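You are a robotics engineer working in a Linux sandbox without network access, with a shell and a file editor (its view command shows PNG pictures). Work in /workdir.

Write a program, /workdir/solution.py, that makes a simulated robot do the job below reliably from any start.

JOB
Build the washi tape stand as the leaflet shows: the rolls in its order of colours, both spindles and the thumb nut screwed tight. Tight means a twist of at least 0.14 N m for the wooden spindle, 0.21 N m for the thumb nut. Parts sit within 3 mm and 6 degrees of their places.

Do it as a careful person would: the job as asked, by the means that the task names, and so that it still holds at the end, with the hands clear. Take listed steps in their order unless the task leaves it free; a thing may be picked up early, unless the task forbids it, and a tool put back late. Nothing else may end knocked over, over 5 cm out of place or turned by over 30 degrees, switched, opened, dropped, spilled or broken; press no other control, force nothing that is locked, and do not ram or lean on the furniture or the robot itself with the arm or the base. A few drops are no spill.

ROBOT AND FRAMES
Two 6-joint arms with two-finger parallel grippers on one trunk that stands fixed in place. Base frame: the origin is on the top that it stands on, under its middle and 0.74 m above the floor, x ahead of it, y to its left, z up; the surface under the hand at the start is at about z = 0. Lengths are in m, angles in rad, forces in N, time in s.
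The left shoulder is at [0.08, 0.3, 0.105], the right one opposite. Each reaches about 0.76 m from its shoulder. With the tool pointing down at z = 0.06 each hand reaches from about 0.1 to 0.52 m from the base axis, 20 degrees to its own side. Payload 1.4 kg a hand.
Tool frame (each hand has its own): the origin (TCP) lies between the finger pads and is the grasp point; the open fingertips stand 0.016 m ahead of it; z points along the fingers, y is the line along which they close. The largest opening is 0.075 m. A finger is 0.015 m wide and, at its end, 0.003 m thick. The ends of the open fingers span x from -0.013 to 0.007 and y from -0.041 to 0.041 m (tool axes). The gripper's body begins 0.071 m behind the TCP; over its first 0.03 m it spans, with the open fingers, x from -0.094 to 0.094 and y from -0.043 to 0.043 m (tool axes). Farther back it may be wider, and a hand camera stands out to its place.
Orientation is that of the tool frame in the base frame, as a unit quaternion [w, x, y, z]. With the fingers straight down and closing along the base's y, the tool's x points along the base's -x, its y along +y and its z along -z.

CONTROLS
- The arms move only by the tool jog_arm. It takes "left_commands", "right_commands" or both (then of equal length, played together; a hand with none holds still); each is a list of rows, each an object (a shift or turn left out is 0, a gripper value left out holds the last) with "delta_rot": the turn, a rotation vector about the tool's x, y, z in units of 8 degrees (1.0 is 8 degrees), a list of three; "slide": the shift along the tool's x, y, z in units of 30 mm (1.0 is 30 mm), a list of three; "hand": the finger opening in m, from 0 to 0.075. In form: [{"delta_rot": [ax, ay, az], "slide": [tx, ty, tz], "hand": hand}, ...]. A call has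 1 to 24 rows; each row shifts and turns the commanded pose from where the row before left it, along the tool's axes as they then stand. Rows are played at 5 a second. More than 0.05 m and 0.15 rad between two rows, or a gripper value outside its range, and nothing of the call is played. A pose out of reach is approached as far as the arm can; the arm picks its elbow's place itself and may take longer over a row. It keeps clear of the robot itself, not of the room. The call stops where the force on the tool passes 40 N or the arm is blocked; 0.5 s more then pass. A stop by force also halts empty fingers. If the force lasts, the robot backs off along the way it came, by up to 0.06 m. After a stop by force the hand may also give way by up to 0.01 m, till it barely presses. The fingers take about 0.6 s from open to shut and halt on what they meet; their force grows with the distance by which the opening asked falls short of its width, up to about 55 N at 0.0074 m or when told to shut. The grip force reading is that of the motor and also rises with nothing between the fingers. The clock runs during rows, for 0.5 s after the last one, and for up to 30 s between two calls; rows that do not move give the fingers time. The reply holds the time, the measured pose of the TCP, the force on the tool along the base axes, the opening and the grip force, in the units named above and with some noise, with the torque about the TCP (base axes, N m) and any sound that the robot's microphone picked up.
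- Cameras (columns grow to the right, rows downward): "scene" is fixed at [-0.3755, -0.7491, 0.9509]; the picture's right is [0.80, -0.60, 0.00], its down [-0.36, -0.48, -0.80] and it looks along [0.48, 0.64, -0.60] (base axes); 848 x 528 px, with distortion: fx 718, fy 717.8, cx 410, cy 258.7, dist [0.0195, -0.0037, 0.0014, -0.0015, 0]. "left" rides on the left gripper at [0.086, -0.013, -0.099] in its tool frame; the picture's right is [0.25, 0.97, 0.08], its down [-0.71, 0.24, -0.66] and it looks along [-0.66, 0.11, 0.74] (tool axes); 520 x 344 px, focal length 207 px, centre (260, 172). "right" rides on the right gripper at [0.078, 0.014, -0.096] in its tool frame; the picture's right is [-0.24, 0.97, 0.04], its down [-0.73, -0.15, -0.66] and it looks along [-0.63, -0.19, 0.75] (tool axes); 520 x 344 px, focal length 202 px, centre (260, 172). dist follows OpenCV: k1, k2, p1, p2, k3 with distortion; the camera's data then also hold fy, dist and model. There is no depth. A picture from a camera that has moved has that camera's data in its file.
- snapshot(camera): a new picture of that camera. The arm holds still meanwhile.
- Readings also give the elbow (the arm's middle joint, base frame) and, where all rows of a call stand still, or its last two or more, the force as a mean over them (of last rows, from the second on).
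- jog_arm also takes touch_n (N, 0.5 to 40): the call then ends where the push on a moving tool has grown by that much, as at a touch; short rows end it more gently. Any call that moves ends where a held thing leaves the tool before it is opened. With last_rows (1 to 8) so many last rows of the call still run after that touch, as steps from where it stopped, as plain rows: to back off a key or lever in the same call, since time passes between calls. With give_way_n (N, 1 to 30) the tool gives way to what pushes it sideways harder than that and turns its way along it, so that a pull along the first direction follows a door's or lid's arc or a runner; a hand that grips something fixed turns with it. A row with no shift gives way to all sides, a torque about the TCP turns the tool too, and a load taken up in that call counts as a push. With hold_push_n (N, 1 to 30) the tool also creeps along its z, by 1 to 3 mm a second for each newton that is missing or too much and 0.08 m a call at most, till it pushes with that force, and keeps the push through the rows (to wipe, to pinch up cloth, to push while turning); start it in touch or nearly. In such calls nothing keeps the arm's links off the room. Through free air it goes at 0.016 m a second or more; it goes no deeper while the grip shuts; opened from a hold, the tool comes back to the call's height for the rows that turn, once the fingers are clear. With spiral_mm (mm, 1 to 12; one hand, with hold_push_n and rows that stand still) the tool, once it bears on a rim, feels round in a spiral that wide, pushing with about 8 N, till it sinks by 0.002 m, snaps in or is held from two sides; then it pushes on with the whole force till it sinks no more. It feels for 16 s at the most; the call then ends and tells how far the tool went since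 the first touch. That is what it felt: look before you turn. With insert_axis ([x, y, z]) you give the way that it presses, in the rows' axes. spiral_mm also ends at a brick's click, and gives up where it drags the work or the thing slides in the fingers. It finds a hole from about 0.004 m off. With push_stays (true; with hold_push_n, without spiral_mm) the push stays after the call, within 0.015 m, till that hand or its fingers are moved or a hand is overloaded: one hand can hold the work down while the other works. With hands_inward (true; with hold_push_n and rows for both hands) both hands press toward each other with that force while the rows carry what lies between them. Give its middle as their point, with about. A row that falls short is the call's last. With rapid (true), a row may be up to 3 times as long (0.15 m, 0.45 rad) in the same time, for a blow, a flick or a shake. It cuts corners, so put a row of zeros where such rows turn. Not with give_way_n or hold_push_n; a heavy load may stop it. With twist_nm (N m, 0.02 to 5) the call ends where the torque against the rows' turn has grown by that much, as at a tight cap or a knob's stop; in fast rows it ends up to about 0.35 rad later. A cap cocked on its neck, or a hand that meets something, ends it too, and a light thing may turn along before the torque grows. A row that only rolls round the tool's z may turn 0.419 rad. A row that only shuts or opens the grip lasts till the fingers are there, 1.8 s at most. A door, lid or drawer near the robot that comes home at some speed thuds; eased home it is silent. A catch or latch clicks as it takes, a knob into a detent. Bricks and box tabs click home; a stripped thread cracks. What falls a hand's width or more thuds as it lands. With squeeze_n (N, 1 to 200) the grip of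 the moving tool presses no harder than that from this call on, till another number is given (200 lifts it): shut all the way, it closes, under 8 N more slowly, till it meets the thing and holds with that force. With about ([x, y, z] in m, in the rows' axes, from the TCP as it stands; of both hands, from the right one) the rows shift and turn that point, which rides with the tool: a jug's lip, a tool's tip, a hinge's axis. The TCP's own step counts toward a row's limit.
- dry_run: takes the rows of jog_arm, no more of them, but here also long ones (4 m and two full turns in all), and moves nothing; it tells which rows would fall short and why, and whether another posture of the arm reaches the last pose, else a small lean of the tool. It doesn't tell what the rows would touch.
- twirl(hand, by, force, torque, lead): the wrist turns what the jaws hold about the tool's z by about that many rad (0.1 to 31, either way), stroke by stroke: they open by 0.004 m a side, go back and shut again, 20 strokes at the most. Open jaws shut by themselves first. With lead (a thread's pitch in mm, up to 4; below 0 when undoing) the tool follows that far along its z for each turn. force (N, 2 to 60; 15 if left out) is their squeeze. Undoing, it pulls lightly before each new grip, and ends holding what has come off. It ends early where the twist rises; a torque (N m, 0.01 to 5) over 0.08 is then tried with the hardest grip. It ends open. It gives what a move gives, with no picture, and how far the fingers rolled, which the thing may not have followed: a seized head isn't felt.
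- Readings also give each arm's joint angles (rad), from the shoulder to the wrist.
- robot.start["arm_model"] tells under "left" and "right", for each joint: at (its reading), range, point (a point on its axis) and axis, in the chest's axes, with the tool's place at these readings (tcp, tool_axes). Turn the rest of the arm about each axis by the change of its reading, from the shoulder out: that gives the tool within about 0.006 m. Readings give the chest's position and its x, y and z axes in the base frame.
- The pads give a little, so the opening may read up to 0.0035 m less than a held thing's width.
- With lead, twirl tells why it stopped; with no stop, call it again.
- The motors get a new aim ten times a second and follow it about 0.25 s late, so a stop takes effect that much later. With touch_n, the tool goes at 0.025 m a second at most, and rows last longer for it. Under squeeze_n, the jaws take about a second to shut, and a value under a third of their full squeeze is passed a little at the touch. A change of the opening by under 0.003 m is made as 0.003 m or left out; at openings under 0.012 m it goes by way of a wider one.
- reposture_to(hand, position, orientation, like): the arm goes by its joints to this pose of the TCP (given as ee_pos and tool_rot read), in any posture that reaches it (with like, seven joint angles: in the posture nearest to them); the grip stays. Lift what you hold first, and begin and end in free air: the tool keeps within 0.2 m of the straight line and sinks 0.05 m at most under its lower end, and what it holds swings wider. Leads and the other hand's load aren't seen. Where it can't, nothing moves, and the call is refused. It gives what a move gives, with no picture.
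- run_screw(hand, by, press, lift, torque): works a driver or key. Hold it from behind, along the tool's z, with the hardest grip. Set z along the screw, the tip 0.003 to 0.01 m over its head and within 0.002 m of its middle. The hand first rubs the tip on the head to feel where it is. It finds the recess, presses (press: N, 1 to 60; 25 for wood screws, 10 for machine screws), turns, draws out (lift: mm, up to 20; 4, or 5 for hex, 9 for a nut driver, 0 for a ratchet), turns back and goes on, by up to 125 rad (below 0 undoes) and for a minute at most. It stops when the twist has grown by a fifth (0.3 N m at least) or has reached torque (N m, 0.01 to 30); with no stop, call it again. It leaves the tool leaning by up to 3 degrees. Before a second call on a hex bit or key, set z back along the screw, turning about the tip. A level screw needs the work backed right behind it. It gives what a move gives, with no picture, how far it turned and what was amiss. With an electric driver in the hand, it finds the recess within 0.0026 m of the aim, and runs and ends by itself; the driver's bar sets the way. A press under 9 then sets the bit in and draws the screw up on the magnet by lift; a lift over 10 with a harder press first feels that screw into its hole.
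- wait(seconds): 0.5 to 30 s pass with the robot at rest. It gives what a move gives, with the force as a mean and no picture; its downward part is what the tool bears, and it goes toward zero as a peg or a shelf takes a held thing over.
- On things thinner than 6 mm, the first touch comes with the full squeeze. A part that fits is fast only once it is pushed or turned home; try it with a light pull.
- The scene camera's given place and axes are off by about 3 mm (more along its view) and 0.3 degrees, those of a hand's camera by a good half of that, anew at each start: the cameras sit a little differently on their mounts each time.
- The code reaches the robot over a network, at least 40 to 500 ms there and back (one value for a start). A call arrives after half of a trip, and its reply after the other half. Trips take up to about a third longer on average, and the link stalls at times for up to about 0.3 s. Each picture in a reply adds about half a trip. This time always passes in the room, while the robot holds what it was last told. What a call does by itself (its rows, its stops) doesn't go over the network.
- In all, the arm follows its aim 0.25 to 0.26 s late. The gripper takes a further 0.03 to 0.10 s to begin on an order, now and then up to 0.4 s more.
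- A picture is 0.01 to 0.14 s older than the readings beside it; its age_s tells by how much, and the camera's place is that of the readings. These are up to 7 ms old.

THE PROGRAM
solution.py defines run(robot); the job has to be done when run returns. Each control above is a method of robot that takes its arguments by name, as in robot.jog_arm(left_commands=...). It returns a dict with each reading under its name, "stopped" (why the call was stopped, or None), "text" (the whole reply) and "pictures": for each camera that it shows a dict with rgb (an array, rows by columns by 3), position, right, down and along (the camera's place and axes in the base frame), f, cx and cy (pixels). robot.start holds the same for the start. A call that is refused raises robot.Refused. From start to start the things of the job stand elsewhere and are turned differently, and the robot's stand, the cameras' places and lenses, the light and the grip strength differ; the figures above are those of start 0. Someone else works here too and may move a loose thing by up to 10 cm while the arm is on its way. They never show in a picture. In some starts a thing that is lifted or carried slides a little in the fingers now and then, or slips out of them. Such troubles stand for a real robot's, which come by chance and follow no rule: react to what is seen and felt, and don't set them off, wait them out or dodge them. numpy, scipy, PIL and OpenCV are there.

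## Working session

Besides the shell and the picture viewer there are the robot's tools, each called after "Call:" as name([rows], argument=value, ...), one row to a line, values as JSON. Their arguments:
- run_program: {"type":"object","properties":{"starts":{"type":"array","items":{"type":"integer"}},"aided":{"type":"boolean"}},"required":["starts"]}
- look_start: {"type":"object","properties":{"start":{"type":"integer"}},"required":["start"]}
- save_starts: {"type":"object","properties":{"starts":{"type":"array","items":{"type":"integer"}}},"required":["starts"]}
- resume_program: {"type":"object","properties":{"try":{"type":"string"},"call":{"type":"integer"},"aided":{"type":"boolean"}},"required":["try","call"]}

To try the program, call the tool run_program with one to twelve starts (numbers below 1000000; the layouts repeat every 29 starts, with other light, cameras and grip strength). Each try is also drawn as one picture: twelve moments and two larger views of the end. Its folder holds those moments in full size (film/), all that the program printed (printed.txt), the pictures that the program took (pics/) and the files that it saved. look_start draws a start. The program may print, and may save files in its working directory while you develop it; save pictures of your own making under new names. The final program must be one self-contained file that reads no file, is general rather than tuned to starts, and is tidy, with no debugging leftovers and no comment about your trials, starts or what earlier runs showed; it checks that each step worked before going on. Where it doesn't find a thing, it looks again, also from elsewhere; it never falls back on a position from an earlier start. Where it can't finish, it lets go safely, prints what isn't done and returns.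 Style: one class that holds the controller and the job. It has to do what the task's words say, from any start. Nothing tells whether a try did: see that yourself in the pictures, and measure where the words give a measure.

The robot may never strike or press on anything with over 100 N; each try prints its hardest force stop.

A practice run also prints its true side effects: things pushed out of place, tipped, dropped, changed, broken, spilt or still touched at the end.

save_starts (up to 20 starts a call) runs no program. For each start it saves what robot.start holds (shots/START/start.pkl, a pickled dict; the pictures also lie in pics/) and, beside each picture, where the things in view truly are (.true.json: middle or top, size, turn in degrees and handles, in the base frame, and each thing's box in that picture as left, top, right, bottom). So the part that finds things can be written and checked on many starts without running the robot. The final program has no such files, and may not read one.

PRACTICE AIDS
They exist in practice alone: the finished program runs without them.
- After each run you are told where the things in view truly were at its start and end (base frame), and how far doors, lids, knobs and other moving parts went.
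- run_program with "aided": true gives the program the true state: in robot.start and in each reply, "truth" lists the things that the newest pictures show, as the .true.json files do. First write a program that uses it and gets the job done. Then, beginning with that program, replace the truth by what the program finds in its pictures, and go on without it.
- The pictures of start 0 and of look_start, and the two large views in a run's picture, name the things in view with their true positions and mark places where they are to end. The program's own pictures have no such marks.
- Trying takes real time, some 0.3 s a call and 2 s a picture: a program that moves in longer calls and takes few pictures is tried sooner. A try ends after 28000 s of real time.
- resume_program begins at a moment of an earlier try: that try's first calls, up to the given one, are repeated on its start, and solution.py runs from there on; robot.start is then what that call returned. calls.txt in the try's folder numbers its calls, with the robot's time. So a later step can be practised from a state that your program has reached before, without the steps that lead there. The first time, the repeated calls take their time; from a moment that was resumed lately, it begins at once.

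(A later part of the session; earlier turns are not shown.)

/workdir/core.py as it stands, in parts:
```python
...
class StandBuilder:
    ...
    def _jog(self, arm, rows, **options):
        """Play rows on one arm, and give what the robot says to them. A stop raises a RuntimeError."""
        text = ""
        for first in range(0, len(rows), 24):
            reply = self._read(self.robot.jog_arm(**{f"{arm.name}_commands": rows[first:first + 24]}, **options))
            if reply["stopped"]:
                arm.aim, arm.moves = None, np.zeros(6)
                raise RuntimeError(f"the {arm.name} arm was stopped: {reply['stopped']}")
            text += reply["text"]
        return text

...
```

Call:
run_program(starts=[524,525,526,527,529,533,534,536], aided=true)

```text
start 524: the program ran to its end; ended at 1173 s after 674 calls; force stops 0; side effects: none; picture: runs/045_start524/film.png
truly, at the start (base frame, m): iron stand base middle [0.355, 0.038, 0.042], turned 67.0 degrees; brass tube middle [0.264, -0.013, 0.023], turned -75.0 degrees; red dotty washi roll middle [0.25, -0.133, -0.002], turned 77.0 degrees; orange dotty washi roll middle [0.329, -0.156, -0.002], turned -2.0 degrees; yellow dotty washi roll middle [0.214, 0.061, -0.002], turned 172.0 degrees; green dotty washi roll middle [0.375, -0.233, -0.002], turned -96.0 degrees; teal dotty washi roll middle [0.102, -0.153, -0.002], turned -46.0 degrees; blue dotty washi roll middle [0.461, 0.167, -0.002], turned -178.0 degrees; purple dotty washi roll middle [0.337, 0.223, -0.002], turned 57.0 degrees; pink dotty washi roll middle [0.465, 0.227, -0.002], turned -93.0 degrees; keeper bar middle [0.237, 0.167, -0.004], turned 69.0 degrees; wooden spindle middle [0.485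, 0.063, 0.005], turned -129.0 degrees; wooden spindle middle [0.434, -0.171, 0.005], turned -129.0 degrees; thumb nut middle [0.108, -0.043, -0.002], turned -111.0 degrees; brass press cap middle [0.35, -0.327, -0.003], turned 101.0 degrees; brass press cap middle [0.303, -0.306, -0.003], turned 125.0 degrees
truly, at the end (base frame, m): iron stand base middle [0.356, 0.038, 0.042], turned 66.0 degrees; brass tube middle [0.357, 0.038, 0.041], turned -26.0 degrees; red dotty washi roll middle [0.336, -0.007, 0.016], turned -142.0 degrees; orange dotty washi roll middle [0.337, -0.006, 0.031], turned 18.0 degrees; yellow dotty washi roll middle [0.337, -0.006, 0.046], turned 178.0 degrees; green dotty washi roll middle [0.337, -0.006, 0.061], turned 37.0 degrees; teal dotty washi roll middle [0.376, 0.081, 0.016], turned -37.0 degrees; blue dotty washi roll middle [0.376, 0.081, 0.031], turned -81.0 degrees; purple dotty washi roll middle [0.376, 0.081, 0.046], turned 78.0 degrees; pink dotty washi roll middle [0.375, 0.083, 0.061], turned -73.0 degrees; keeper bar middle [0.373, 0.041, 0.083], turned 67.0 degrees; wooden spindle middle [0.375, 0.082, 0.046], turned 169.0 degrees; wooden spindle middle [0.337, -0.006, 0.046], turned 11.0 degrees; thumb nut middle [0.108, -0.043, -0.002], turned -111.0 degrees; plaque back middle [0.262, -0.497, 0.019], turned -97.0 degrees; pink disc charm middle [0.16, -0.389, -0.005], turned -49.0 degrees

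start 525: the program ran to its end; ended at 1653 s after 802 calls; force stops 0; side effects: none; picture: runs/045_start525/film.png
truly, at the start (base frame, m): iron stand base middle [0.315, 0.083, 0.047], turned -72.0 degrees; brass tube middle [0.386, -0.017, 0.029], turned -108.0 degrees; red dotty washi roll middle [0.195, 0.025, 0.004], turned -3.0 degrees; orange dotty washi roll middle [0.239, 0.237, 0.004], turned 142.0 degrees; yellow dotty washi roll middle [0.387, 0.245, 0.004], turned 155.0 degrees; green dotty washi roll middle [0.365, -0.074, 0.004], turned 94.0 degrees; teal dotty washi roll middle [0.4, -0.197, 0.004], turned 142.0 degrees; blue dotty washi roll middle [0.17, 0.18, 0.004], turned -121.0 degrees; purple dotty washi roll middle [0.263, -0.051, 0.004], turned -32.0 degrees; keeper bar middle [0.39, 0.315, 0.002], turned 176.0 degrees; wooden spindle middle [0.466, 0.043, 0.011], turned -160.0 degrees; wooden spindle middle [0.46, -0.035, 0.011], turned 138.0 degrees; thumb nut middle [0.465, 0.171, 0.004], turned -167.0 degrees; brass press cap middle [0.413, -0.281, 0.003], turned 71.0 degrees; brass press cap middle [0.453, -0.301, 0.003], turned 116.0 degrees; brass press cap middle [0.333, -0.316, 0.003], turned 102.0 degrees
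truly, at the end (base frame, m): iron stand base middle [0.314, 0.083, 0.047], turned -72.0 degrees; brass tube middle [0.314, 0.083, 0.047], turned -156.0 degrees; red dotty washi roll middle [0.3, 0.129, 0.022], turned -104.0 degrees; orange dotty washi roll middle [0.299, 0.129, 0.037], turned 87.0 degrees; yellow dotty washi roll middle [0.3, 0.129, 0.052], turned -166.0 degrees; green dotty washi roll middle [0.298, 0.129, 0.067], turned -23.0 degrees; teal dotty washi roll middle [0.329, 0.038, 0.022], turned 75.0 degrees; blue dotty washi roll middle [0.329, 0.037, 0.037], turned -163.0 degrees; purple dotty washi roll middle [0.328, 0.037, 0.052], turned -22.0 degrees; pink dotty washi roll middle [0.328, 0.037, 0.067], turned 44.0 degrees; keeper bar middle [0.302, 0.076, 0.089], turned 112.0 degrees; wooden spindle middle [0.299, 0.129, 0.051], turned 63.0 degrees; thumb nut middle [0.465, 0.171, 0.004], turned -167.0 degrees; pink disc charm middle [0.253, -0.44, 0.001], turned -53.0 degrees; yellow star charm middle [0.201, -0.331, 0.001], turned -57.0 degrees; brass press cap middle [0.299, -0.357, 0.003], turned 136.0 degrees

start 526: the program ran to its end; ended at 1124 s after 674 calls; force stops 0; side effects: none; picture: runs/045_start526/film.png
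truly, at the start (base frame, m): iron stand base middle [0.347, 0.172, 0.049], turned -94.0 degrees; brass tube middle [0.218, 0.248, 0.031], turned -50.0 degrees; red dotty washi roll middle [0.166, 0.341, 0.006], turned 44.0 degrees; orange dotty washi roll middle [0.468, 0.283, 0.006], turned 30.0 degrees; yellow dotty washi roll middle [0.427, 0.11, 0.006], turned 102.0 degrees; green dotty washi roll middle [0.436, 0.201, 0.006], turned -41.0 degrees; teal dotty washi roll middle [0.224, 0.362, 0.006], turned 131.0 degrees; blue dotty washi roll middle [0.255, 0.008, 0.006], turned 159.0 degrees; purple dotty washi roll middle [0.306, -0.057, 0.006], turned -53.0 degrees; keeper bar middle [0.345, 0.379, 0.004], turned -171.0 degrees; wooden spindle middle [0.144, 0.23, 0.013], turned -158.0 degrees; wooden spindle middle [0.198, 0.111, 0.013], turned 101.0 degrees; thumb nut middle [0.153, 0.03, 0.006], turned 22.0 degrees; starry backing board middle [0.366, -0.355, 0.014], turned -97.0 degrees; brass press cap middle [0.334, -0.24, 0.005], turned 100.0 degrees; brass press cap middle [0.377, -0.2, 0.005], turned 53.0 degrees
truly, at the end (base frame, m): iron stand base middle [0.344, 0.172, 0.049], turned -97.0 degrees; brass tube middle [0.344, 0.172, 0.049], turned -68.0 degrees; red dotty washi roll middle [0.35, 0.22, 0.024], turned -95.0 degrees; orange dotty washi roll middle [0.35, 0.219, 0.039], turned 168.0 degrees; yellow dotty washi roll middle [0.35, 0.22, 0.054], turned -173.0 degrees; green dotty washi roll middle [0.35, 0.219, 0.069], turned 12.0 degrees; teal dotty washi roll middle [0.338, 0.125, 0.024], turned 25.0 degrees; blue dotty washi roll middle [0.339, 0.123, 0.039], turned 2.0 degrees; purple dotty washi roll middle [0.339, 0.124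, 0.054], turned -27.0 degrees; pink dotty washi roll middle [0.338, 0.124, 0.069], turned -108.0 degrees; keeper bar middle [0.293, 0.176, 0.004], turned 82.0 degrees; wooden spindle middle [0.338, 0.124, 0.053], turned 102.0 degrees; wooden spindle middle [0.35, 0.22, 0.053], turned 111.0 degrees; thumb nut middle [0.153, 0.03, 0.006], turned 22.0 degrees; thick spacer frame middle [0.163, -0.537, 0.018], turned -97.0 degrees; plaque back middle [0.257, -0.342, 0.026], turned -97.0 degrees

start 527: the program ran to its end; ended at 1151 s after 706 calls; force stops 0; side effects: none; picture: runs/045_start527/film.png
truly, at the start (base frame, m): iron stand base middle [0.353, 0.099, 0.042], turned -78.0 degrees; brass tube middle [0.335, -0.016, 0.023], turned -59.0 degrees; red dotty washi roll middle [0.468, 0.176, -0.002], turned -173.0 degrees; orange dotty washi roll middle [0.49, 0.007, -0.002], turned 69.0 degrees; yellow dotty washi roll middle [0.24, -0.13, -0.002], turned -61.0 degrees; green dotty washi roll middle [0.198, 0.283, -0.002], turned -55.0 degrees; teal dotty washi roll middle [0.305, 0.228, -0.002], turned 98.0 degrees; blue dotty washi roll middle [0.409, -0.022, -0.002], turned -141.0 degrees; purple dotty washi roll middle [0.208, 0.199, -0.002], turned -35.0 degrees; pink dotty washi roll middle [0.496, -0.137, -0.002], turned 71.0 degrees; keeper bar middle [0.337, 0.304, -0.004], turned 180.0 degrees; wooden spindle middle [0.174, 0.122, 0.005], turned 178.0 degrees; wooden spindle middle [0.097, 0.044, 0.005], turned 164.0 degrees; thumb nut middle [0.265, 0.039, -0.002], turned -13.0 degrees; brass press cap middle [0.416, -0.317, -0.003], turned 45.0 degrees; brass press cap middle [0.371, -0.262, -0.003], turned 143.0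 degrees
truly, at the end (base frame, m): iron stand base middle [0.353, 0.099, 0.042], turned -79.0 degrees; brass tube middle [0.353, 0.099, 0.041], turned 17.0 degrees; red dotty washi roll middle [0.343, 0.147, 0.016], turned -5.0 degrees; orange dotty washi roll middle [0.343, 0.146, 0.031], turned -103.0 degrees; yellow dotty washi roll middle [0.344, 0.147, 0.046], turned -153.0 degrees; green dotty washi roll middle [0.343, 0.146, 0.061], turned -45.0 degrees; teal dotty washi roll middle [0.362, 0.053, 0.016], turned -38.0 degrees; blue dotty washi roll middle [0.362, 0.052, 0.031], turned 179.0 degrees; purple dotty washi roll middle [0.362, 0.053, 0.046], turned 22.0 degrees; pink dotty washi roll middle [0.363, 0.052, 0.061], turned 145.0 degrees; keeper bar middle [0.353, 0.099, 0.078], turned 101.0 degrees; wooden spindle middle [0.344, 0.146, 0.046], turned -15.0 degrees; wooden spindle middle [0.362, 0.052, 0.046], turned 165.0 degrees; thumb nut middle [0.353, 0.099, 0.09], turned -128.0 degrees; pink disc charm middle [0.287, -0.405, -0.005], turned -104.0 degrees; yellow star charm middle [0.241, -0.309, -0.005], turned -84.0 degrees

start 529: the program ran to its end; ended at 1574 s after 990 calls; force stops 0; side effects: none; picture: runs/045_start529/film.png
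truly, at the start (base frame, m): iron stand base middle [0.305, 0.164, 0.042], turned 18.0 degrees; brass tube middle [0.329, 0.023, 0.023], turned -75.0 degrees; red dotty washi roll middle [0.478, 0.035, -0.002], turned -79.0 degrees; orange dotty washi roll middle [0.281, 0.08, -0.002], turned 114.0 degrees; yellow dotty washi roll middle [0.132, 0.217, -0.002], turned 94.0 degrees; green dotty washi roll middle [0.367, 0.057, -0.002], turned -163.0 degrees; teal dotty washi roll middle [0.122, -0.002, -0.002], turned -18.0 degrees; blue dotty washi roll middle [0.467, 0.189, -0.002], turned 21.0 degrees; purple dotty washi roll middle [0.161, -0.089, -0.002], turned -73.0 degrees; pink dotty washi roll middle [0.407, -0.138, -0.002], turned -137.0 degrees; keeper bar middle [0.308, 0.375, -0.004], turned -28.0 degrees; wooden spindle middle [0.21, 0.006, 0.005], turned 92.0 degrees; wooden spindle middle [0.412, -0.071, 0.005], turned 6.0 degrees; thumb nut middle [0.423, 0.067, -0.002], turned 33.0 degrees; brass press cap middle [0.394, -0.308, -0.003], turned 139.0 degrees; brass press cap middle [0.358, -0.257, -0.003], turned 133.0 degrees
truly, at the end (base frame, m): iron stand base middle [0.304, 0.163, 0.042], turned 15.0 degrees; brass tube middle [0.303, 0.162, 0.041], turned -21.0 degrees; red dotty washi roll middle [0.257, 0.151, 0.016], turned -77.0 degrees; orange dotty washi roll middle [0.257, 0.151, 0.031], turned 166.0 degrees; yellow dotty washi roll middle [0.257, 0.15, 0.046], turned -74.0 degrees; green dotty washi roll middle [0.257, 0.149, 0.061], turned 159.0 degrees; teal dotty washi roll middle [0.35, 0.175, 0.016], turned -71.0 degrees; blue dotty washi roll middle [0.35, 0.176, 0.031], turned -46.0 degrees; purple dotty washi roll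 middle [0.35, 0.175, 0.046], turned -24.0 degrees; pink dotty washi roll middle [0.35, 0.175, 0.061], turned 148.0 degrees; keeper bar middle [0.304, 0.162, 0.078], turned 15.0 degrees; wooden spindle middle [0.257, 0.15, 0.045], turned 152.0 degrees; thumb nut middle [0.312, 0.159, 0.095], turned 115.0 degrees; pink disc charm middle [0.253, -0.385, -0.005], turned -44.0 degrees; plaque back middle [0.32, -0.416, 0.018], turned -92.0 degrees; thick spacer frame middle [0.244, -0.619, 0.01], turned -92.0 degrees

start 533: the program ran to its end; ended at 1214 s after 695 calls; force stops 0; side effects: none; picture: runs/045_start533/film.png
truly, at the start (base frame, m): iron stand base middle [0.348, 0.204, 0.05], turned 88.0 degrees; brass tube middle [0.327, 0.07, 0.031], turned -108.0 degrees; red dotty washi roll middle [0.319, 0.413, 0.007], turned 39.0 degrees; orange dotty washi roll middle [0.318, -0.009, 0.007], turned 21.0 degrees; yellow dotty washi roll middle [0.494, 0.267, 0.007], turned -107.0 degrees; green dotty washi roll middle [0.517, 0.143, 0.007], turned 34.0 degrees; teal dotty washi roll middle [0.128, -0.013, 0.007], turned 6.0 degrees; purple dotty washi roll middle [0.478, 0.08, 0.007], turned 135.0 degrees; pink dotty washi roll middle [0.372, 0.075, 0.007], turned -143.0 degrees; keeper bar middle [0.457, 0.396, 0.004], turned 6.0 degrees; wooden spindle middle [0.445, 0.144, 0.013], turned 29.0 degrees; wooden spindle middle [0.405, -0.054, 0.013], turned 126.0 degrees; thumb nut middle [0.245, 0.169, 0.006], turned -79.0 degrees; starry backing board middle [0.409, -0.301, 0.012], turned -97.0 degrees; brass press cap middle [0.367, -0.2, 0.006], turned 42.0 degrees; plaque back middle [0.292, -0.32, 0.027], turned -97.0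 degrees
truly, at the end (base frame, m): iron stand base middle [0.348, 0.204, 0.05], turned 88.0 degrees; brass tube middle [0.348, 0.204, 0.049], turned -76.0 degrees; red dotty washi roll middle [0.347, 0.157, 0.025], turned -22.0 degrees; orange dotty washi roll middle [0.346, 0.155, 0.04], turned 138.0 degrees; yellow dotty washi roll middle [0.346, 0.155, 0.055], turned -129.0 degrees; green dotty washi roll middle [0.121, 0.267, 0.021], turned 160.0 degrees; teal dotty washi roll middle [0.348, 0.252, 0.025], turned 104.0 degrees; blue dotty washi roll middle [0.35, 0.252, 0.04], turned -60.0 degrees; purple dotty washi roll middle [0.348, 0.252, 0.055], turned -58.0 degrees; pink dotty washi roll middle [0.372, 0.075, 0.007], turned -143.0 degrees; keeper bar middle [0.457, 0.396, 0.004], turned 6.0 degrees; wooden spindle middle [0.346, 0.156, 0.054], turned 175.0 degrees; wooden spindle middle [0.349, 0.252, 0.054], turned -125.0 degrees; thumb nut middle [0.245, 0.169, 0.006], turned -79.0 degrees; thick spacer frame middle [0.197, -0.515, 0.018], turned -97.0 degrees; clear pane middle [0.287, -0.526, 0.015], turned -97.0 degrees

start 534: the program ran to its end; ended at 1041 s after 622 calls; force stops 0; side effects: none; picture: runs/045_start534/film.png
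truly, at the start (base frame, m): iron stand base middle [0.344, 0.345, 0.05], turned -84.0 degrees; brass tube middle [0.258, 0.28, 0.031], turned -85.0 degrees; red dotty washi roll middle [0.342, 0.543, 0.007], turned -104.0 degrees; orange dotty washi roll middle [0.472, 0.139, 0.007], turned 12.0 degrees; yellow dotty washi roll middle [0.193, 0.569, 0.007], turned -112.0 degrees; green dotty washi roll middle [0.067, 0.601, 0.007], turned 91.0 degrees; teal dotty washi roll middle [0.171, 0.46, 0.007], turned -156.0 degrees; purple dotty washi roll middle [0.432, 0.448, 0.007], turned 177.0 degrees; pink dotty washi roll middle [0.439, 0.268, 0.007], turned 168.0 degrees; keeper bar middle [0.454, 0.579, 0.004], turned -85.0 degrees; wooden spindle middle [0.267, 0.618, 0.013], turned -131.0 degrees; wooden spindle middle [0.39, 0.141, 0.013], turned -13.0 degrees; thumb nut middle [0.362, 0.193, 0.006], turned 36.0 degrees; teal front frame middle [0.446, -0.351, 0.015], turned -87.0 degrees; clear pane middle [0.356, -0.356, 0.015], turned -87.0 degrees; thick spacer frame middle [0.266, -0.361, 0.018], turned -87.0 degrees
truly, at the end (base frame, m): iron stand base middle [0.343, 0.345, 0.05], turned -84.0 degrees; brass tube middle [0.343, 0.345, 0.049], turned -100.0 degrees; red dotty washi roll middle [0.337, 0.392, 0.025], turned -100.0 degrees; orange dotty washi roll middle [0.339, 0.392, 0.04], turned 19.0 degrees; yellow dotty washi roll middle [0.338, 0.393, 0.055], turned -151.0 degrees; green dotty washi roll middle [0.337, 0.392, 0.07], turned 9.0 degrees; keeper bar middle [0.406, 0.351, 0.014], turned -102.0 degrees; wooden spindle middle [0.338, 0.392, 0.054], turned 168.0 degrees; thick spacer frame middle [0.266, -0.361, 0.018], turned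 -87.0 degrees; clear pane middle [0.356, -0.356, 0.015], turned -87.0 degrees; teal front frame middle [0.446, -0.351, 0.015], turned -87.0 degrees; plaque back middle [0.325, -0.152, 0.027], turned -87.0 degrees; pink disc charm middle [0.221, -0.092, 0.004], turned -32.0 degrees

start 536: the program ran to its end; ended at 1379 s after 770 calls; force stops 0; side effects: none; picture: runs/045_start536/film.png
truly, at the start (base frame, m): iron stand base middle [0.352, 0.241, 0.043], turned 35.0 degrees; brass tube middle [0.262, 0.095, 0.025], turned -85.0 degrees; red dotty washi roll middle [0.294, -0.108, 0.0], turned 119.0 degrees; orange dotty washi roll middle [0.301, 0.423, 0.0], turned 170.0 degrees; yellow dotty washi roll middle [0.466, 0.384, 0.0], turned -138.0 degrees; green dotty washi roll middle [0.151, 0.321, 0.0], turned -120.0 degrees; teal dotty washi roll middle [0.509, -0.123, 0.0], turned -168.0 degrees; blue dotty washi roll middle [0.132, -0.091, 0.0], turned -17.0 degrees; purple dotty washi roll middle [0.467, -0.058, 0.0], turned 91.0 degrees; pink dotty washi roll middle [0.403, -0.029, 0.0], turned 76.0 degrees; keeper bar middle [0.352, 0.344, -0.002], turned -165.0 degrees; wooden spindle middle [0.37, 0.079, 0.007], turned 15.0 degrees; wooden spindle middle [0.142, 0.137, 0.007], turned 37.0 degrees; thumb nut middle [0.292, 0.131, 0.0], turned -19.0 degrees; brass press cap middle [0.416, -0.255, -0.001], turned 118.0 degrees; starry backing board middle [0.446, -0.341, 0.006], turned -97.0 degrees
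truly, at the end (base frame, m): iron stand base middle [0.352, 0.239, 0.043], turned 33.0 degrees; brass tube middle [0.352, 0.239, 0.043], turned -13.0 degrees; red dotty washi roll middle [0.311, 0.212, 0.018], turned -33.0 degrees; orange dotty washi roll middle [0.311, 0.213, 0.033], turned 151.0 degrees; yellow dotty washi roll middle [0.312, 0.213, 0.048], turned 135.0 degrees; green dotty washi roll middle [0.311, 0.212, 0.063], turned 73.0 degrees; teal dotty washi roll middle [0.392, 0.265, 0.018], turned -170.0 degrees; blue dotty washi roll middle [0.392, 0.265, 0.033], turned 75.0 degrees; purple dotty washi roll middle [0.393, 0.265, 0.048], turned 145.0 degrees; pink dotty washi roll middle [0.393, 0.265, 0.063], turned 143.0 degrees; keeper bar middle [0.351, 0.238, 0.08], turned -147.0 degrees; wooden spindle middle [0.312, 0.212, 0.047], turned -3.0 degrees; thumb nut middle [0.352, 0.239, 0.092], turned -44.0 degrees; plaque back middle [0.344, -0.383, 0.02], turned -86.0 degrees; thick spacer frame middle [0.287, -0.592, 0.012], turned -86.0 degrees; yellow star charm middle [0.286, -0.247, -0.003], turned -80.0 degrees
```

```bash
cd /workdir && for d in runs/045_*; do echo "== $d"; grep -E "DROPPING|AGAIN|SETBACK|Gave|built|TEXT" $d/out.txt | grep -v "practice drop" | sed -E 's/RuntimeError//; s/ [0-9]+s / /; s/\. Not mounted.*//' | cut -c1-170; done
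```

```text
== runs/045_start524
#325 DROPPING red roll [-53.3 -9.1 106.5]
#337 AGAIN red roll ([-51.0 -6.2 81.1] 38.20)  (([-49.4 -7.3 72.2] 39))
#489 DROPPING green roll [-54.8 6.5 102.4]
#502 AGAIN green roll ([-52.5 6.9 82.3] 36.48)  (([-50.6 5.3 73.1] 36))
#543 DROPPING pink roll [41.5 -1.3 113.1]
#555 AGAIN pink roll ([48.0 0.0 70.5] 0.20) seat (([51.0 -0.9 61.8] 0))
#569 DROPPING keeper bar [-16.6 5.7 112.3]
#581 AGAIN keeper bar ([-26.1 81.1 5.8] 0.03)  (([-24.2 77.5 -3.2] 180))
#594 DROPPING keeper bar [9.1 -7.0 113.9]
#607 AGAIN keeper bar ([9.6 -14.6 92.8] 55.37)  (([11.4 -16.4 84.0] 125))
#607 SETBACK ('no grasp takes the keeper bar to its place')
#671 AGAIN keeper bar False  (([11.4 -16.3 84.0] 125))
#671 SETBACK KeyError('the keeper bar cannot be found')
Gave up: 'the keeper bar cannot be found'
== runs/045_start525
#142 SETBACK ('the left spindle is not on its seat')
#152 AGAIN left spindle ([-48.0 0.0 57.5] 0.09) seat (([81.7 136.2 11.7] 90) ([-50.0 2.3 52.0] 0))
#317 DROPPING red roll [-58.0 0.9 104.1]
#330 AGAIN red roll ([-55.4 -0.1 80.6] 39.05)  (([-58.1 1.7 77.2] 40))
#480 DROPPING purple roll [-10.9 3.7 111.0]
#493 AGAIN purple roll ([-1.3 2.6 28.0] 6.06)  (([-4.0 5.0 23.1] 0))
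#493 SETBACK ('no grasp takes the purple roll to its place')
#503 AGAIN purple roll ([-1.0 2.3 27.8] 4.41)  (([-3.9 4.9 23.1] 0))
#503 SETBACK ('no grasp takes the purple roll to its place')
#513 AGAIN purple roll ([-1.3 2.4 28.0] 4.82)  (([-3.8 4.9 23.1] 0))
#513 SETBACK ('no grasp takes the purple roll to its place')
#523 AGAIN purple roll ([-1.0 2.1 27.8] 6.00)  (([-3.7 4.9 23.1] 0))
#523 SETBACK ('no grasp takes the purple roll to its place')
#533 AGAIN purple roll ([-1.4 2.8 29.9] 13.69)  (([-3.7 5.0 23.1] 0))
#533 SETBACK ('no grasp takes the purple roll to its place')
#544 AGAIN purple roll ([-1.0 1.9 28.3] 6.95)  (([-3.7 5.0 23.1] 0))
#581 DROPPING green roll [-36.9 8.2 104.4]
#593 AGAIN green roll ([0.8 48.5 19.5] 30.43)  (([-1.8 50.8 16.3] 146))
#658 DROPPING keeper bar [1.2 -2.3 108.3]
#670 AGAIN keeper bar ([-1.0 0.2 97.2] 0.96)  (([-3.4 2.5 94.1] 0))
#681 DROPPING keeper bar [2.8 -2.0 115.4]
#693 AGAIN keeper bar ([3.3 -14.3 92.9] 56.71)  (([0.6 -11.3 90.2] 58))
#693 SETBACK ('no grasp takes the keeper bar to its place')
#730 AGAIN keeper bar ([3.3 -14.2 93.0] 49.41)  (([0.6 -11.3 90.1] 58))
#730 SETBACK ('no grasp takes the keeper bar to its place')
#741 AGAIN keeper bar ([3.0 -14.3 93.9] 47.83)  (([0.6 -11.3 90.1] 58))
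#741 SETBACK ('no grasp takes the keeper bar to its place')
#752 AGAIN keeper bar ([3.1 -14.2 93.2] 55.63)  (([0.7 -11.3 90.1] 58))
#752 SETBACK ('no grasp takes the keeper bar to its place')
#789 AGAIN keeper bar ([3.2 -14.3 93.5] 55.44)  (([0.7 -11.4 90.1] 58))
#789 SETBACK ('no grasp takes the keeper bar to its place')
#799 AGAIN keeper bar ([3.4 -14.0 92.3] 50.88)  (([0.7 -11.4 90.1] 58))
#799 SETBACK ('no grasp takes the keeper bar to its place')
#799 SETBACK ('no grasp takes the keeper bar to its place')
Gave up: no grasp takes the keeper bar to its place
== runs/045_start526
#341 DROPPING red roll [-52.0 5.9 106.8]
#353 AGAIN red roll ([-50.5 6.0 80.5] 35.90)  (([-47.7 6.6 79.1] 38))
#439 DROPPING blue roll [-27.9 -3.2 113.5]
#451 AGAIN blue roll ([5.0 -47.0 19.7] 35.28)  (([8.3 -44.8 17.9] 144))
#488 DROPPING yellow roll [-47.8 -8.0 94.6]
#500 AGAIN yellow roll ([-47.8 -7.6 80.4] 39.09)  (([-44.9 -6.5 78.9] 41))
#599 DROPPING keeper bar [6.9 -10.3 109.0]
TEXT 600 ['heard: thud']
#611 AGAIN keeper bar ([1.9 -51.3 5.6] 0.02)  (([4.3 -49.6 4.6] 180))
#611 SETBACK ('no grasp takes the keeper bar to its place')
#621 AGAIN keeper bar ([1.6 -51.6 5.6] 0.01)  (([4.5 -49.6 4.6] 180))
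#621 SETBACK ('no grasp takes the keeper bar to its place')
#631 AGAIN keeper bar ([2.2 -51.5 5.6] 0.05)  (([4.4 -49.5 4.6] 180))
#631 SETBACK ('no grasp takes the keeper bar to its place')
#641 AGAIN keeper bar ([2.6 -50.5 5.6] 0.04)  (([4.5 -49.5 4.6] 180))
#641 SETBACK ('no grasp takes the keeper bar to its place')
#651 AGAIN keeper bar ([1.7 -51.3 5.6] 0.01)  (([4.4 -49.5 4.6] 180))
#651 SETBACK ('no grasp takes the keeper bar to its place')
#661 AGAIN keeper bar ([2.2 -51.8 5.6] 0.06)  (([4.4 -49.5 4.6] 180))
#661 SETBACK ('no grasp takes the keeper bar to its place')
#671 AGAIN keeper bar ([2.3 -51.5 5.6] 0.05)  (([4.4 -49.5 4.6] 180))
#671 SETBACK ('no grasp takes the keeper bar to its place')
#671 SETBACK ('no grasp takes the keeper bar to its place')
Gave up: no grasp takes the keeper bar to its place
== runs/045_start527
#151 SETBACK ('the right spindle is not where it was')
#161 AGAIN right spindle ([68.5 -248.2 11.5] 90.00)  (([-47.6 4.4 47.4] 0) ([68.5 -241.4 2.6] 90))
#383 DROPPING blue roll [38.1 2.9 100.5]
#395 AGAIN blue roll ([-39.6 107.1 9.7] 0.02)  (([-37.3 110.3 0.1] 0))
#526 DROPPING keeper bar [-2.7 0.3 105.1]
#538 AGAIN keeper bar ([-0.0 -0.0 87.5] 0.51) seat (([1.2 4.6 79.0] 0))
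#549 DROPPING thumb nut [5.4 1.2 106.5]
#562 AGAIN thumb nut ([12.3 1.9 103.5] 32.22)  (([13.7 6.6 94.0] 31))
#599 DROPPING thumb nut [-1.4 -0.5 111.5]
#611 AGAIN thumb nut ([-4.8 -0.4 109.2] 13.73)  (([-3.4 5.7 100.1] 14))
The stand is built.
== runs/045_start529
#212 SETBACK ('the right spindle is not where it was')
#223 AGAIN right spindle ([-118.4 -71.4 14.7] 90.00)  (([-120.6 -68.3 5.8] 90) ([-48.3 1.5 45.8] 0))
#706 DROPPING purple roll [48.0 -1.1 96.8]
#718 AGAIN purple roll ([48.0 0.0 55.5] 0.28) seat (([47.1 0.9 46.5] 0))
#759 DROPPING pink roll [39.0 -9.3 100.7]
#798 AGAIN pink roll ([-1.7 -62.9 8.0] 0.01)  (([37.3 -10.0 99.6] 2))
#834 DROPPING keeper bar [-3.8 -1.0 109.3]
#846 AGAIN keeper bar ([-3.9 -0.2 106.8] 12.88)  (([-5.4 1.3 96.8] 13))
#857 DROPPING keeper bar [6.0 0.8 108.0]
#869 AGAIN keeper bar ([40.2 66.7 6.0] 0.03)  (([39.4 68.2 -3.0] 0))
#920 DROPPING thumb nut [3.9 -0.9 108.8]
#987 AGAIN thumb nut False  (([6.1 -4.9 95.8] 45))
#987 SETBACK KeyError('the thumb nut cannot be found')
Gave up: 'the thumb nut cannot be found'
== runs/045_start533
#75 SETBACK ('the left spindle is not where it was')
#85 AGAIN left spindle ([-121.0 209.2 15.0] 90.02)  (([-124.7 209.3 14.2] 90) ([-259.1 -67.1 13.7] 90))
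#367 DROPPING red roll [-13.3 -1.3 109.7]
#379 AGAIN red roll ([-25.9 1.8 41.2] 89.97)  (([-29.0 2.5 39.2] 90))
#445 DROPPING orange roll [-53.5 -3.6 98.3]
#457 AGAIN orange roll ([-54.0 -3.7 81.2] 39.44)  (([-57.3 -3.3 80.2] 39))
#517 DROPPING yellow roll [-48.3 3.6 97.1]
#556 AGAIN yellow roll ([-48.0 0.0 55.5] 0.14) seat (([-51.5 0.2 56.1] 0))
#590 DROPPING green roll [-37.8 5.6 100.1]
#603 AGAIN green roll ([56.9 229.1 22.7] 90.01)  (([52.8 228.5 21.7] 90))
#603 SETBACK ('no grasp takes the green roll to its place')
#613 AGAIN green roll ([58.2 228.8 22.7] 90.03)  (([52.8 228.5 21.7] 90))
#613 SETBACK ('no grasp takes the green roll to its place')
#624 AGAIN green roll ([56.2 229.0 22.7] 89.93)  (([52.8 228.5 21.7] 90))
#624 SETBACK ('no grasp takes the green roll to its place')
#661 AGAIN green roll ([57.3 228.2 22.3] 87.53)  (([52.8 228.3 21.7] 90))
#661 SETBACK ('no grasp takes the green roll to its place')
#671 AGAIN green roll ([58.0 229.1 22.7] 90.09)  (([52.9 228.2 21.7] 90))
#671 SETBACK ('no grasp takes the green roll to its place')
#682 AGAIN green roll ([56.7 229.3 22.7] 89.97)  (([52.9 228.2 21.7] 90))
#682 SETBACK ('no grasp takes the green roll to its place')
#692 AGAIN green roll ([56.8 229.2 22.7] 89.93)  (([52.9 228.2 21.7] 90))
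#692 SETBACK ('no grasp takes the green roll to its place')
#692 SETBACK ('no grasp takes the green roll to its place')
Gave up: no grasp takes the green roll to its place
== runs/045_start534
#374 DROPPING orange roll [-46.8 4.4 111.9]
#386 AGAIN orange roll ([-48.0 -0.0 40.5] 0.43) seat (([-48.2 -5.1 41.0] 0))
#398 DROPPING blue roll [44.3 -12.6 105.2]
#410 AGAIN blue roll ([45.6 -7.5 80.9] 39.00)  (([45.5 -12.1 80.2] 40))
#553 DROPPING keeper bar [-1.9 2.9 109.9]
#619 AGAIN keeper bar False  (([-0.4 57.3 15.7] 117))
#619 SETBACK KeyError('the keeper bar cannot be found')
Gave up: 'the keeper bar cannot be found'
== runs/045_start536
#313 SETBACK ('the red roll is not where it was')
#323 AGAIN red roll ([-176.8 -256.1 7.6] 0.02)  (([-178.7 -251.7 0.1] 0))
#513 DROPPING pink roll [47.9 2.5 95.3]
#525 AGAIN pink roll ([48.0 -0.0 70.5] 0.23) seat (([46.6 3.9 63.6] 0))
#539 DROPPING keeper bar [-12.3 -6.5 109.3]
#551 AGAIN keeper bar ([-10.2 -81.1 5.5] 0.02)  (([-12.5 -75.7 -1.5] 0))
#563 DROPPING keeper bar [12.7 3.1 113.2]
#575 AGAIN keeper bar ([33.9 105.5 5.9] 0.06)  (([30.1 110.3 -1.1] 180))
#618 DROPPING thumb nut [6.0 -1.7 112.7]
#631 AGAIN thumb nut ([11.0 -6.9 102.4] 17.47)  (([8.0 -1.5 94.7] 18))
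#658 DROPPING thumb nut [-17.7 -1.8 110.8]
#671 AGAIN thumb nut ([-20.1 -2.9 100.7] 0.97)  (([-23.0 2.1 92.8] 0))
The stand is built.
```

```bash
cd /workdir && python3 - <<'E'
import glob,re,numpy as np
rows=[]
for f in sorted(glob.glob('runs/0[34]*/out.txt')):
    ys=[]
    for l in open(f):
        if 'MOUNTED' in l:
            m=re.findall(r'\(T \[([^\]]*)\] (-?\d+) (\d+)\)',l)
            if m and l.rstrip().endswith(')') and abs(float(m[-1][0].split()[2]))<12: ys.append((l.split('MOUNTED')[1].split('[')[0].strip(),int(m[-1][1])))
    if len(ys)>5:
        d=[(b[0],(b[1]-a[1]+180)%360-180) for a,b in zip(ys,ys[1:])]
        rows.append((f,sum(x[1] for x in d),[x for x in d if abs(x[1])>3]))
print(len(rows),np.percentile([abs(r[1]) for r in rows],[50,80,90,95,100]))
for r in rows:
    if r[2]: print(r)
E
grep -h "not tightened" runs/0[34]*/out.txt | tail -20; sed -n 600,633p runs/043_start529/calls.txt | awk '{printf "%s:%s:%s ",$1,$2,substr($4,1,1)}'
```

```text
75 [0.  1.  1.6 3.  4. ]
('runs/037_start245/out.txt', -4, [('right spindle', -4)])
('runs/039_start429/out.txt', -4, [('right spindle', -4)])
#924 1416s not tightened [-0.01 0.06 0.09 0.06 0.02 0.02 0.03 0.01 0.06 0.00]
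#942 1440s not tightened [0.01 0.05 0.02 0.06 0.01 0.00 0.00 0.02 -0.03 0.07]
#960 1459s not tightened [0.05 0.09 0.04 0.08 0.02 0.03 0.03 0.07 0.08 0.06]
#978 1478s not tightened [-0.03 -0.01 0.03 0.07 0.00 0.09 0.06 0.04 0.09 0.03]
#996 1497s not tightened [0.03 0.06 0.06 0.05 0.06 0.02 0.04 0.07 0.01 0.04]
#1014 1516s not tightened [0.06 0.07 0.07 0.08 0.06 0.09 0.04 0.03 0.05 0.04]
#1033 1536s not tightened [0.02 0.07 0.07 0.04 0.06 0.04 0.07 0.05 0.05 0.03]
#1065 1573s not tightened [0.05 0.05 0.03 0.03 0.01 0.04 0.07 0.06 0.07 0.06]
#1083 1592s not tightened [-0.02 0.07 0.03 0.03 0.03 0.03 0.04 0.01 0.03 0.01]
#1101 1611s not tightened [0.00 0.02 0.01 0.05 0.05 0.03 0.09 0.05 0.06 0.07]
#1120 1631s not tightened [0.06 0.03 0.07 0.05 0.06 0.05 0.04 0.08 -0.01 -0.02]
#1138 1650s not tightened [-0.01 0.03 0.04 -0.01 0.10 0.05 0.06 0.05 0.03 0.05]
#1156 1669s not tightened [0.02 0.08 0.02 0.05 0.05 0.04 0.05 0.03 0.05 0.05]
#1174 1688s not tightened [0.03 0.02 0.07 0.05 0.05 0.07 0.08 0.10 0.17 0.13]
#647 957s not tightened [0.13 0.16 0.26 0.29 0.32 0.42 0.30 0.24 0.21 0.36]
#789 1145s not tightened [0.08 0.18 0.15 0.25 0.28 0.27 0.19 0.33 0.34 0.19]
#688 1218s not tightened [0.20 0.26 0.30 0.39 0.38 0.29 0.22 0.13 0.19 0.09]
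#645 1103s not tightened [0.10 0.11 0.14 0.14 0.21 0.16 0.27 0.19 0.21 0.31]
#760 1287s not tightened [0.11 0.17 0.16 0.15 0.20 0.19 0.27 0.17 0.30 0.20]
#755 1358s not tightened [0.10 0.18 0.21 0.26 0.34 0.28 0.19 0.17 0.30 0.39]
600:898.9:j 601:899.8:j 602:900.6:j 603:901.6:j 604:904.2:j 605:904.3:s 606:906.0:j 607:907.4:j 608:908.4:j 609:910.2:j 610:911.2:j 611:912.0:j 612:912.8:j 613:913.8:j 614:914.8:j 615:915.8:j 616:916.8:j 617:917.8:j 618:918.8:j 619:919.8:j 620:920.8:j 621:921.8:j 622:924.4:j 623:924.5:s 624:926.5:j 625:927.8:j 626:928.8:j 627:930.6:j 628:931.6:j 629:932.6:j 630:933.6:j 631:934.4:j 632:934.5:s 633:937.5:j 
```

```bash
cd /workdir && cat > probe.py <<'E'
def run(robot):
    for r in (robot.start, robot.wait(seconds=1)):
        print({k:r[k] for k in r if k.startswith('left') and 'elbow' not in k})
    r=robot.snapshot(camera='left')
    print([(t['name'],t['centre'],t['yaw'],t['tilt']) for t in r['truth'] if 'base' in t['name'] or 'nut' in t['name']])
E
cp probe.py solution.py
```

```text
(no output)
```

Call:
resume_program(try="043_start529", call=619, aided=true)

```text
start 529: the program ran to its end; ended at 922 s after 2 calls; force stops 0; side effects: washi bar is still touched; washi nut is still touched; picture: runs/046_start529/film.png
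truly, at the start (base frame, m): iron stand base middle [0.305, 0.164, 0.042], turned 18.0 degrees; brass tube middle [0.329, 0.023, 0.023], turned -75.0 degrees; red dotty washi roll middle [0.478, 0.035, -0.002], turned -79.0 degrees; orange dotty washi roll middle [0.281, 0.08, -0.002], turned 114.0 degrees; yellow dotty washi roll middle [0.132, 0.217, -0.002], turned 94.0 degrees; green dotty washi roll middle [0.367, 0.057, -0.002], turned -163.0 degrees; teal dotty washi roll middle [0.122, -0.002, -0.002], turned -18.0 degrees; blue dotty washi roll middle [0.467, 0.189, -0.002], turned 21.0 degrees; purple dotty washi roll middle [0.161, -0.089, -0.002], turned -73.0 degrees; pink dotty washi roll middle [0.407, -0.138, -0.002], turned -137.0 degrees; keeper bar middle [0.308, 0.375, -0.004], turned -28.0 degrees; wooden spindle middle [0.21, 0.006, 0.005], turned 92.0 degrees; wooden spindle middle [0.412, -0.071, 0.005], turned 6.0 degrees; thumb nut middle [0.423, 0.067, -0.002], turned 33.0 degrees; brass press cap middle [0.394, -0.308, -0.003], turned 139.0 degrees; brass press cap middle [0.358, -0.257, -0.003], turned 133.0 degrees
truly, at the end (base frame, m): iron stand base middle [0.305, 0.165, 0.042], turned 17.0 degrees; brass tube middle [0.306, 0.165, 0.041], turned -12.0 degrees; red dotty washi roll middle [0.259, 0.151, 0.016], turned -76.0 degrees; orange dotty washi roll middle [0.26, 0.152, 0.031], turned -176.0 degrees; yellow dotty washi roll middle [0.258, 0.151, 0.046], turned -54.0 degrees; green dotty washi roll middle [0.259, 0.15, 0.061], turned 162.0 degrees; teal dotty washi roll middle [0.35, 0.18, 0.016], turned -83.0 degrees; blue dotty washi roll middle [0.351, 0.179, 0.031], turned 105.0 degrees; purple dotty washi roll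 middle [0.35, 0.179, 0.046], turned -32.0 degrees; pink dotty washi roll middle [0.351, 0.179, 0.061], turned -97.0 degrees; keeper bar middle [0.305, 0.165, 0.078], turned 17.0 degrees; wooden spindle middle [0.351, 0.18, 0.045], turned 175.0 degrees; wooden spindle middle [0.259, 0.151, 0.045], turned -66.0 degrees; thumb nut middle [0.305, 0.165, 0.09], turned 37.0 degrees; pink disc charm middle [0.253, -0.385, -0.005], turned -44.0 degrees; plaque back middle [0.32, -0.416, 0.018], turned -92.0 degrees
{'left_ee_pos': [0.306, 0.1678, 0.1], 'left_tool_rot': [-0.009, 0.343, 0.939, 0.003], 'left_wrist_force': [3.6, -0.6, 3.2], 'left_moment': [-0.16, 0.22, 0.35], 'left_finger_gap': 0.0262, 'left_finger_force': 59.2, 'left_joint angles': [0.522, 0.213, 0.0, 1.691, 1.255, 1.574, -0.176], "left joints allow a turn about the tool's z of": [1.92, -2.443]}
{'left_ee_pos': [0.3059, 0.1678, 0.1], 'left_tool_rot': [-0.009, 0.345, 0.938, 0.002], 'left_wrist_force': [1.8, 0.8, 1.9], 'left_mean force': [1.92, -0.12, 2.82], 'left_moment': [-0.16, 0.09, 0.26], 'left_finger_gap': 0.0262, 'left_finger_force': 59.1, 'left_joint angles': [0.524, 0.213, 0.0, 1.691, 1.257, 1.573, -0.182]}
[('iron stand base', [0.305, 0.165, 0.042], 17.0, 0), ('thumb nut', [0.305, 0.165, 0.09], 37.0, 0)]
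```

Call:
resume_program(try="043_start529", call=625, aided=true)

```text
start 529: the program ran to its end; ended at 930 s after 2 calls; force stops 0; side effects: washi nut is still touched; picture: runs/047_start529/film.png
truly, at the start (base frame, m): iron stand base middle [0.305, 0.164, 0.042], turned 18.0 degrees; brass tube middle [0.329, 0.023, 0.023], turned -75.0 degrees; red dotty washi roll middle [0.478, 0.035, -0.002], turned -79.0 degrees; orange dotty washi roll middle [0.281, 0.08, -0.002], turned 114.0 degrees; yellow dotty washi roll middle [0.132, 0.217, -0.002], turned 94.0 degrees; green dotty washi roll middle [0.367, 0.057, -0.002], turned -163.0 degrees; teal dotty washi roll middle [0.122, -0.002, -0.002], turned -18.0 degrees; blue dotty washi roll middle [0.467, 0.189, -0.002], turned 21.0 degrees; purple dotty washi roll middle [0.161, -0.089, -0.002], turned -73.0 degrees; pink dotty washi roll middle [0.407, -0.138, -0.002], turned -137.0 degrees; keeper bar middle [0.308, 0.375, -0.004], turned -28.0 degrees; wooden spindle middle [0.21, 0.006, 0.005], turned 92.0 degrees; wooden spindle middle [0.412, -0.071, 0.005], turned 6.0 degrees; thumb nut middle [0.423, 0.067, -0.002], turned 33.0 degrees; brass press cap middle [0.394, -0.308, -0.003], turned 139.0 degrees; brass press cap middle [0.358, -0.257, -0.003], turned 133.0 degrees
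truly, at the end (base frame, m): iron stand base middle [0.305, 0.165, 0.042], turned 17.0 degrees; brass tube middle [0.306, 0.165, 0.041], turned -12.0 degrees; red dotty washi roll middle [0.259, 0.151, 0.016], turned -76.0 degrees; orange dotty washi roll middle [0.26, 0.152, 0.031], turned -176.0 degrees; yellow dotty washi roll middle [0.258, 0.151, 0.046], turned -54.0 degrees; green dotty washi roll middle [0.259, 0.15, 0.061], turned 162.0 degrees; teal dotty washi roll middle [0.35, 0.18, 0.016], turned -83.0 degrees; blue dotty washi roll middle [0.351, 0.179, 0.031], turned 105.0 degrees; purple dotty washi roll middle [0.35, 0.179, 0.046], turned -32.0 degrees; pink dotty washi roll middle [0.351, 0.179, 0.061], turned -97.0 degrees; keeper bar middle [0.305, 0.165, 0.078], turned 17.0 degrees; wooden spindle middle [0.351, 0.18, 0.045], turned 175.0 degrees; wooden spindle middle [0.259, 0.151, 0.045], turned -66.0 degrees; thumb nut middle [0.305, 0.165, 0.09], turned 34.0 degrees; pink disc charm middle [0.253, -0.385, -0.005], turned -44.0 degrees; plaque back middle [0.32, -0.416, 0.018], turned -92.0 degrees
{'left_ee_pos': [0.3052, 0.167, 0.0993], 'left_tool_rot': [-0.003, -0.627, 0.779, 0.014], 'left_wrist_force': [1.9, -0.3, 2.3], 'left_moment': [-0.01, 0.16, -0.02], 'left_finger_gap': 0.0264, 'left_finger_force': 25.5, 'left_joint angles': [0.347, 0.023, 0.0, 1.904, 1.243, 1.581, 1.702], "left joints allow a turn about the tool's z of": [4.014, -0.175]}
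{'left_ee_pos': [0.3052, 0.167, 0.0993], 'left_tool_rot': [-0.003, -0.627, 0.779, 0.014], 'left_wrist_force': [0.3, 0.0, 0.9], 'left_mean force': [1.42, -0.11, 1.36], 'left_moment': [0.05, 0.06, 0.0], 'left_finger_gap': 0.0264, 'left_finger_force': 25.1, 'left_joint angles': [0.347, 0.023, 0.0, 1.904, 1.243, 1.581, 1.702]}
[('iron stand base', [0.305, 0.165, 0.042], 17.0, 0), ('thumb nut', [0.305, 0.165, 0.09], 34.0, 0)]
```

Call:
resume_program(try="043_start529", call=626, aided=true)

```text
start 529: the program ran to its end; ended at 931 s after 2 calls; force stops 0; side effects: none; picture: runs/048_start529/film.png
truly, at the start (base frame, m): iron stand base middle [0.305, 0.164, 0.042], turned 18.0 degrees; brass tube middle [0.329, 0.023, 0.023], turned -75.0 degrees; red dotty washi roll middle [0.478, 0.035, -0.002], turned -79.0 degrees; orange dotty washi roll middle [0.281, 0.08, -0.002], turned 114.0 degrees; yellow dotty washi roll middle [0.132, 0.217, -0.002], turned 94.0 degrees; green dotty washi roll middle [0.367, 0.057, -0.002], turned -163.0 degrees; teal dotty washi roll middle [0.122, -0.002, -0.002], turned -18.0 degrees; blue dotty washi roll middle [0.467, 0.189, -0.002], turned 21.0 degrees; purple dotty washi roll middle [0.161, -0.089, -0.002], turned -73.0 degrees; pink dotty washi roll middle [0.407, -0.138, -0.002], turned -137.0 degrees; keeper bar middle [0.308, 0.375, -0.004], turned -28.0 degrees; wooden spindle middle [0.21, 0.006, 0.005], turned 92.0 degrees; wooden spindle middle [0.412, -0.071, 0.005], turned 6.0 degrees; thumb nut middle [0.423, 0.067, -0.002], turned 33.0 degrees; brass press cap middle [0.394, -0.308, -0.003], turned 139.0 degrees; brass press cap middle [0.358, -0.257, -0.003], turned 133.0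 degrees
truly, at the end (base frame, m): iron stand base middle [0.305, 0.165, 0.042], turned 17.0 degrees; brass tube middle [0.306, 0.165, 0.041], turned -12.0 degrees; red dotty washi roll middle [0.259, 0.151, 0.016], turned -76.0 degrees; orange dotty washi roll middle [0.26, 0.152, 0.031], turned -176.0 degrees; yellow dotty washi roll middle [0.258, 0.151, 0.046], turned -54.0 degrees; green dotty washi roll middle [0.259, 0.15, 0.061], turned 162.0 degrees; teal dotty washi roll middle [0.35, 0.18, 0.016], turned -83.0 degrees; blue dotty washi roll middle [0.351, 0.179, 0.031], turned 105.0 degrees; purple dotty washi roll middle [0.35, 0.179, 0.046], turned -32.0 degrees; pink dotty washi roll middle [0.351, 0.179, 0.061], turned -97.0 degrees; keeper bar middle [0.305, 0.165, 0.078], turned 17.0 degrees; wooden spindle middle [0.351, 0.18, 0.045], turned 175.0 degrees; wooden spindle middle [0.259, 0.151, 0.045], turned -66.0 degrees; thumb nut middle [0.305, 0.165, 0.09], turned 34.0 degrees; pink disc charm middle [0.253, -0.385, -0.005], turned -44.0 degrees; plaque back middle [0.32, -0.416, 0.018], turned -92.0 degrees
{'left_ee_pos': [0.3052, 0.1671, 0.0993], 'left_tool_rot': [-0.003, -0.627, 0.779, 0.014], 'left_wrist_force': [0.6, 0.3, 0.4], 'left_mean force': [-0.23, -0.06, 0.57], 'left_moment': [0.01, 0.02, -0.06], 'left_finger_gap': 0.0414, 'left_finger_force': 0.1, 'left_joint angles': [0.347, 0.023, 0.0, 1.902, 1.243, 1.581, 1.702], "left joints allow a turn about the tool's z of": [4.014, -0.175]}
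{'left_ee_pos': [0.3052, 0.1671, 0.0993], 'left_tool_rot': [-0.003, -0.627, 0.779, 0.014], 'left_wrist_force': [1.1, -0.5, 1.0], 'left_mean force': [0.17, 0.18, 0.07], 'left_moment': [0.01, -0.04, -0.01], 'left_finger_gap': 0.0414, 'left_finger_force': 0.0, 'left_joint angles': [0.347, 0.023, 0.0, 1.902, 1.243, 1.581, 1.702]}
[('iron stand base', [0.305, 0.165, 0.042], 17.0, 0), ('thumb nut', [0.305, 0.165, 0.09], 34.0, 0)]
```

Call:
resume_program(try="043_start529", call=627, aided=true)

```text
start 529: the program ran to its end; ended at 932 s after 2 calls; force stops 0; side effects: none; picture: runs/049_start529/film.png
truly, at the start (base frame, m): iron stand base middle [0.305, 0.164, 0.042], turned 18.0 degrees; brass tube middle [0.329, 0.023, 0.023], turned -75.0 degrees; red dotty washi roll middle [0.478, 0.035, -0.002], turned -79.0 degrees; orange dotty washi roll middle [0.281, 0.08, -0.002], turned 114.0 degrees; yellow dotty washi roll middle [0.132, 0.217, -0.002], turned 94.0 degrees; green dotty washi roll middle [0.367, 0.057, -0.002], turned -163.0 degrees; teal dotty washi roll middle [0.122, -0.002, -0.002], turned -18.0 degrees; blue dotty washi roll middle [0.467, 0.189, -0.002], turned 21.0 degrees; purple dotty washi roll middle [0.161, -0.089, -0.002], turned -73.0 degrees; pink dotty washi roll middle [0.407, -0.138, -0.002], turned -137.0 degrees; keeper bar middle [0.308, 0.375, -0.004], turned -28.0 degrees; wooden spindle middle [0.21, 0.006, 0.005], turned 92.0 degrees; wooden spindle middle [0.412, -0.071, 0.005], turned 6.0 degrees; thumb nut middle [0.423, 0.067, -0.002], turned 33.0 degrees; brass press cap middle [0.394, -0.308, -0.003], turned 139.0 degrees; brass press cap middle [0.358, -0.257, -0.003], turned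 133.0 degrees
truly, at the end (base frame, m): iron stand base middle [0.305, 0.165, 0.042], turned 17.0 degrees; brass tube middle [0.306, 0.165, 0.041], turned -12.0 degrees; red dotty washi roll middle [0.259, 0.151, 0.016], turned -76.0 degrees; orange dotty washi roll middle [0.26, 0.152, 0.031], turned -176.0 degrees; yellow dotty washi roll middle [0.258, 0.151, 0.046], turned -54.0 degrees; green dotty washi roll middle [0.259, 0.15, 0.061], turned 162.0 degrees; teal dotty washi roll middle [0.35, 0.18, 0.016], turned -83.0 degrees; blue dotty washi roll middle [0.351, 0.179, 0.031], turned 105.0 degrees; purple dotty washi roll middle [0.35, 0.179, 0.046], turned -32.0 degrees; pink dotty washi roll middle [0.351, 0.179, 0.061], turned -97.0 degrees; keeper bar middle [0.305, 0.165, 0.078], turned 17.0 degrees; wooden spindle middle [0.351, 0.18, 0.045], turned 175.0 degrees; wooden spindle middle [0.259, 0.151, 0.045], turned -66.0 degrees; thumb nut middle [0.305, 0.165, 0.09], turned 34.0 degrees; pink disc charm middle [0.253, -0.385, -0.005], turned -44.0 degrees; plaque back middle [0.32, -0.416, 0.018], turned -92.0 degrees
{'left_ee_pos': [0.3069, 0.1692, 0.0986], 'left_tool_rot': [-0.015, 0.098, 0.995, 0.007], 'left_wrist_force': [-1.5, 1.1, -1.7], 'left_moment': [-0.04, -0.06, 0.07], 'left_finger_gap': 0.0414, 'left_finger_force': 0.4, 'left_joint angles': [0.45, 0.223, 0.0, 1.686, 1.264, 1.573, 0.253], "left joints allow a turn about the tool's z of": [2.443, -1.745]}
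{'left_ee_pos': [0.3067, 0.1685, 0.0985], 'left_tool_rot': [-0.014, 0.099, 0.995, 0.007], 'left_wrist_force': [0.0, 0.2, 0.3], 'left_mean force': [-0.83, 0.84, -0.52], 'left_moment': [0.01, -0.07, 0.01], 'left_finger_gap': 0.0414, 'left_finger_force': 0.0, 'left_joint angles': [0.452, 0.223, 0.0, 1.688, 1.262, 1.574, 0.255]}
[('iron stand base', [0.305, 0.165, 0.042], 17.0, 0), ('thumb nut', [0.305, 0.165, 0.09], 34.0, 0)]
```

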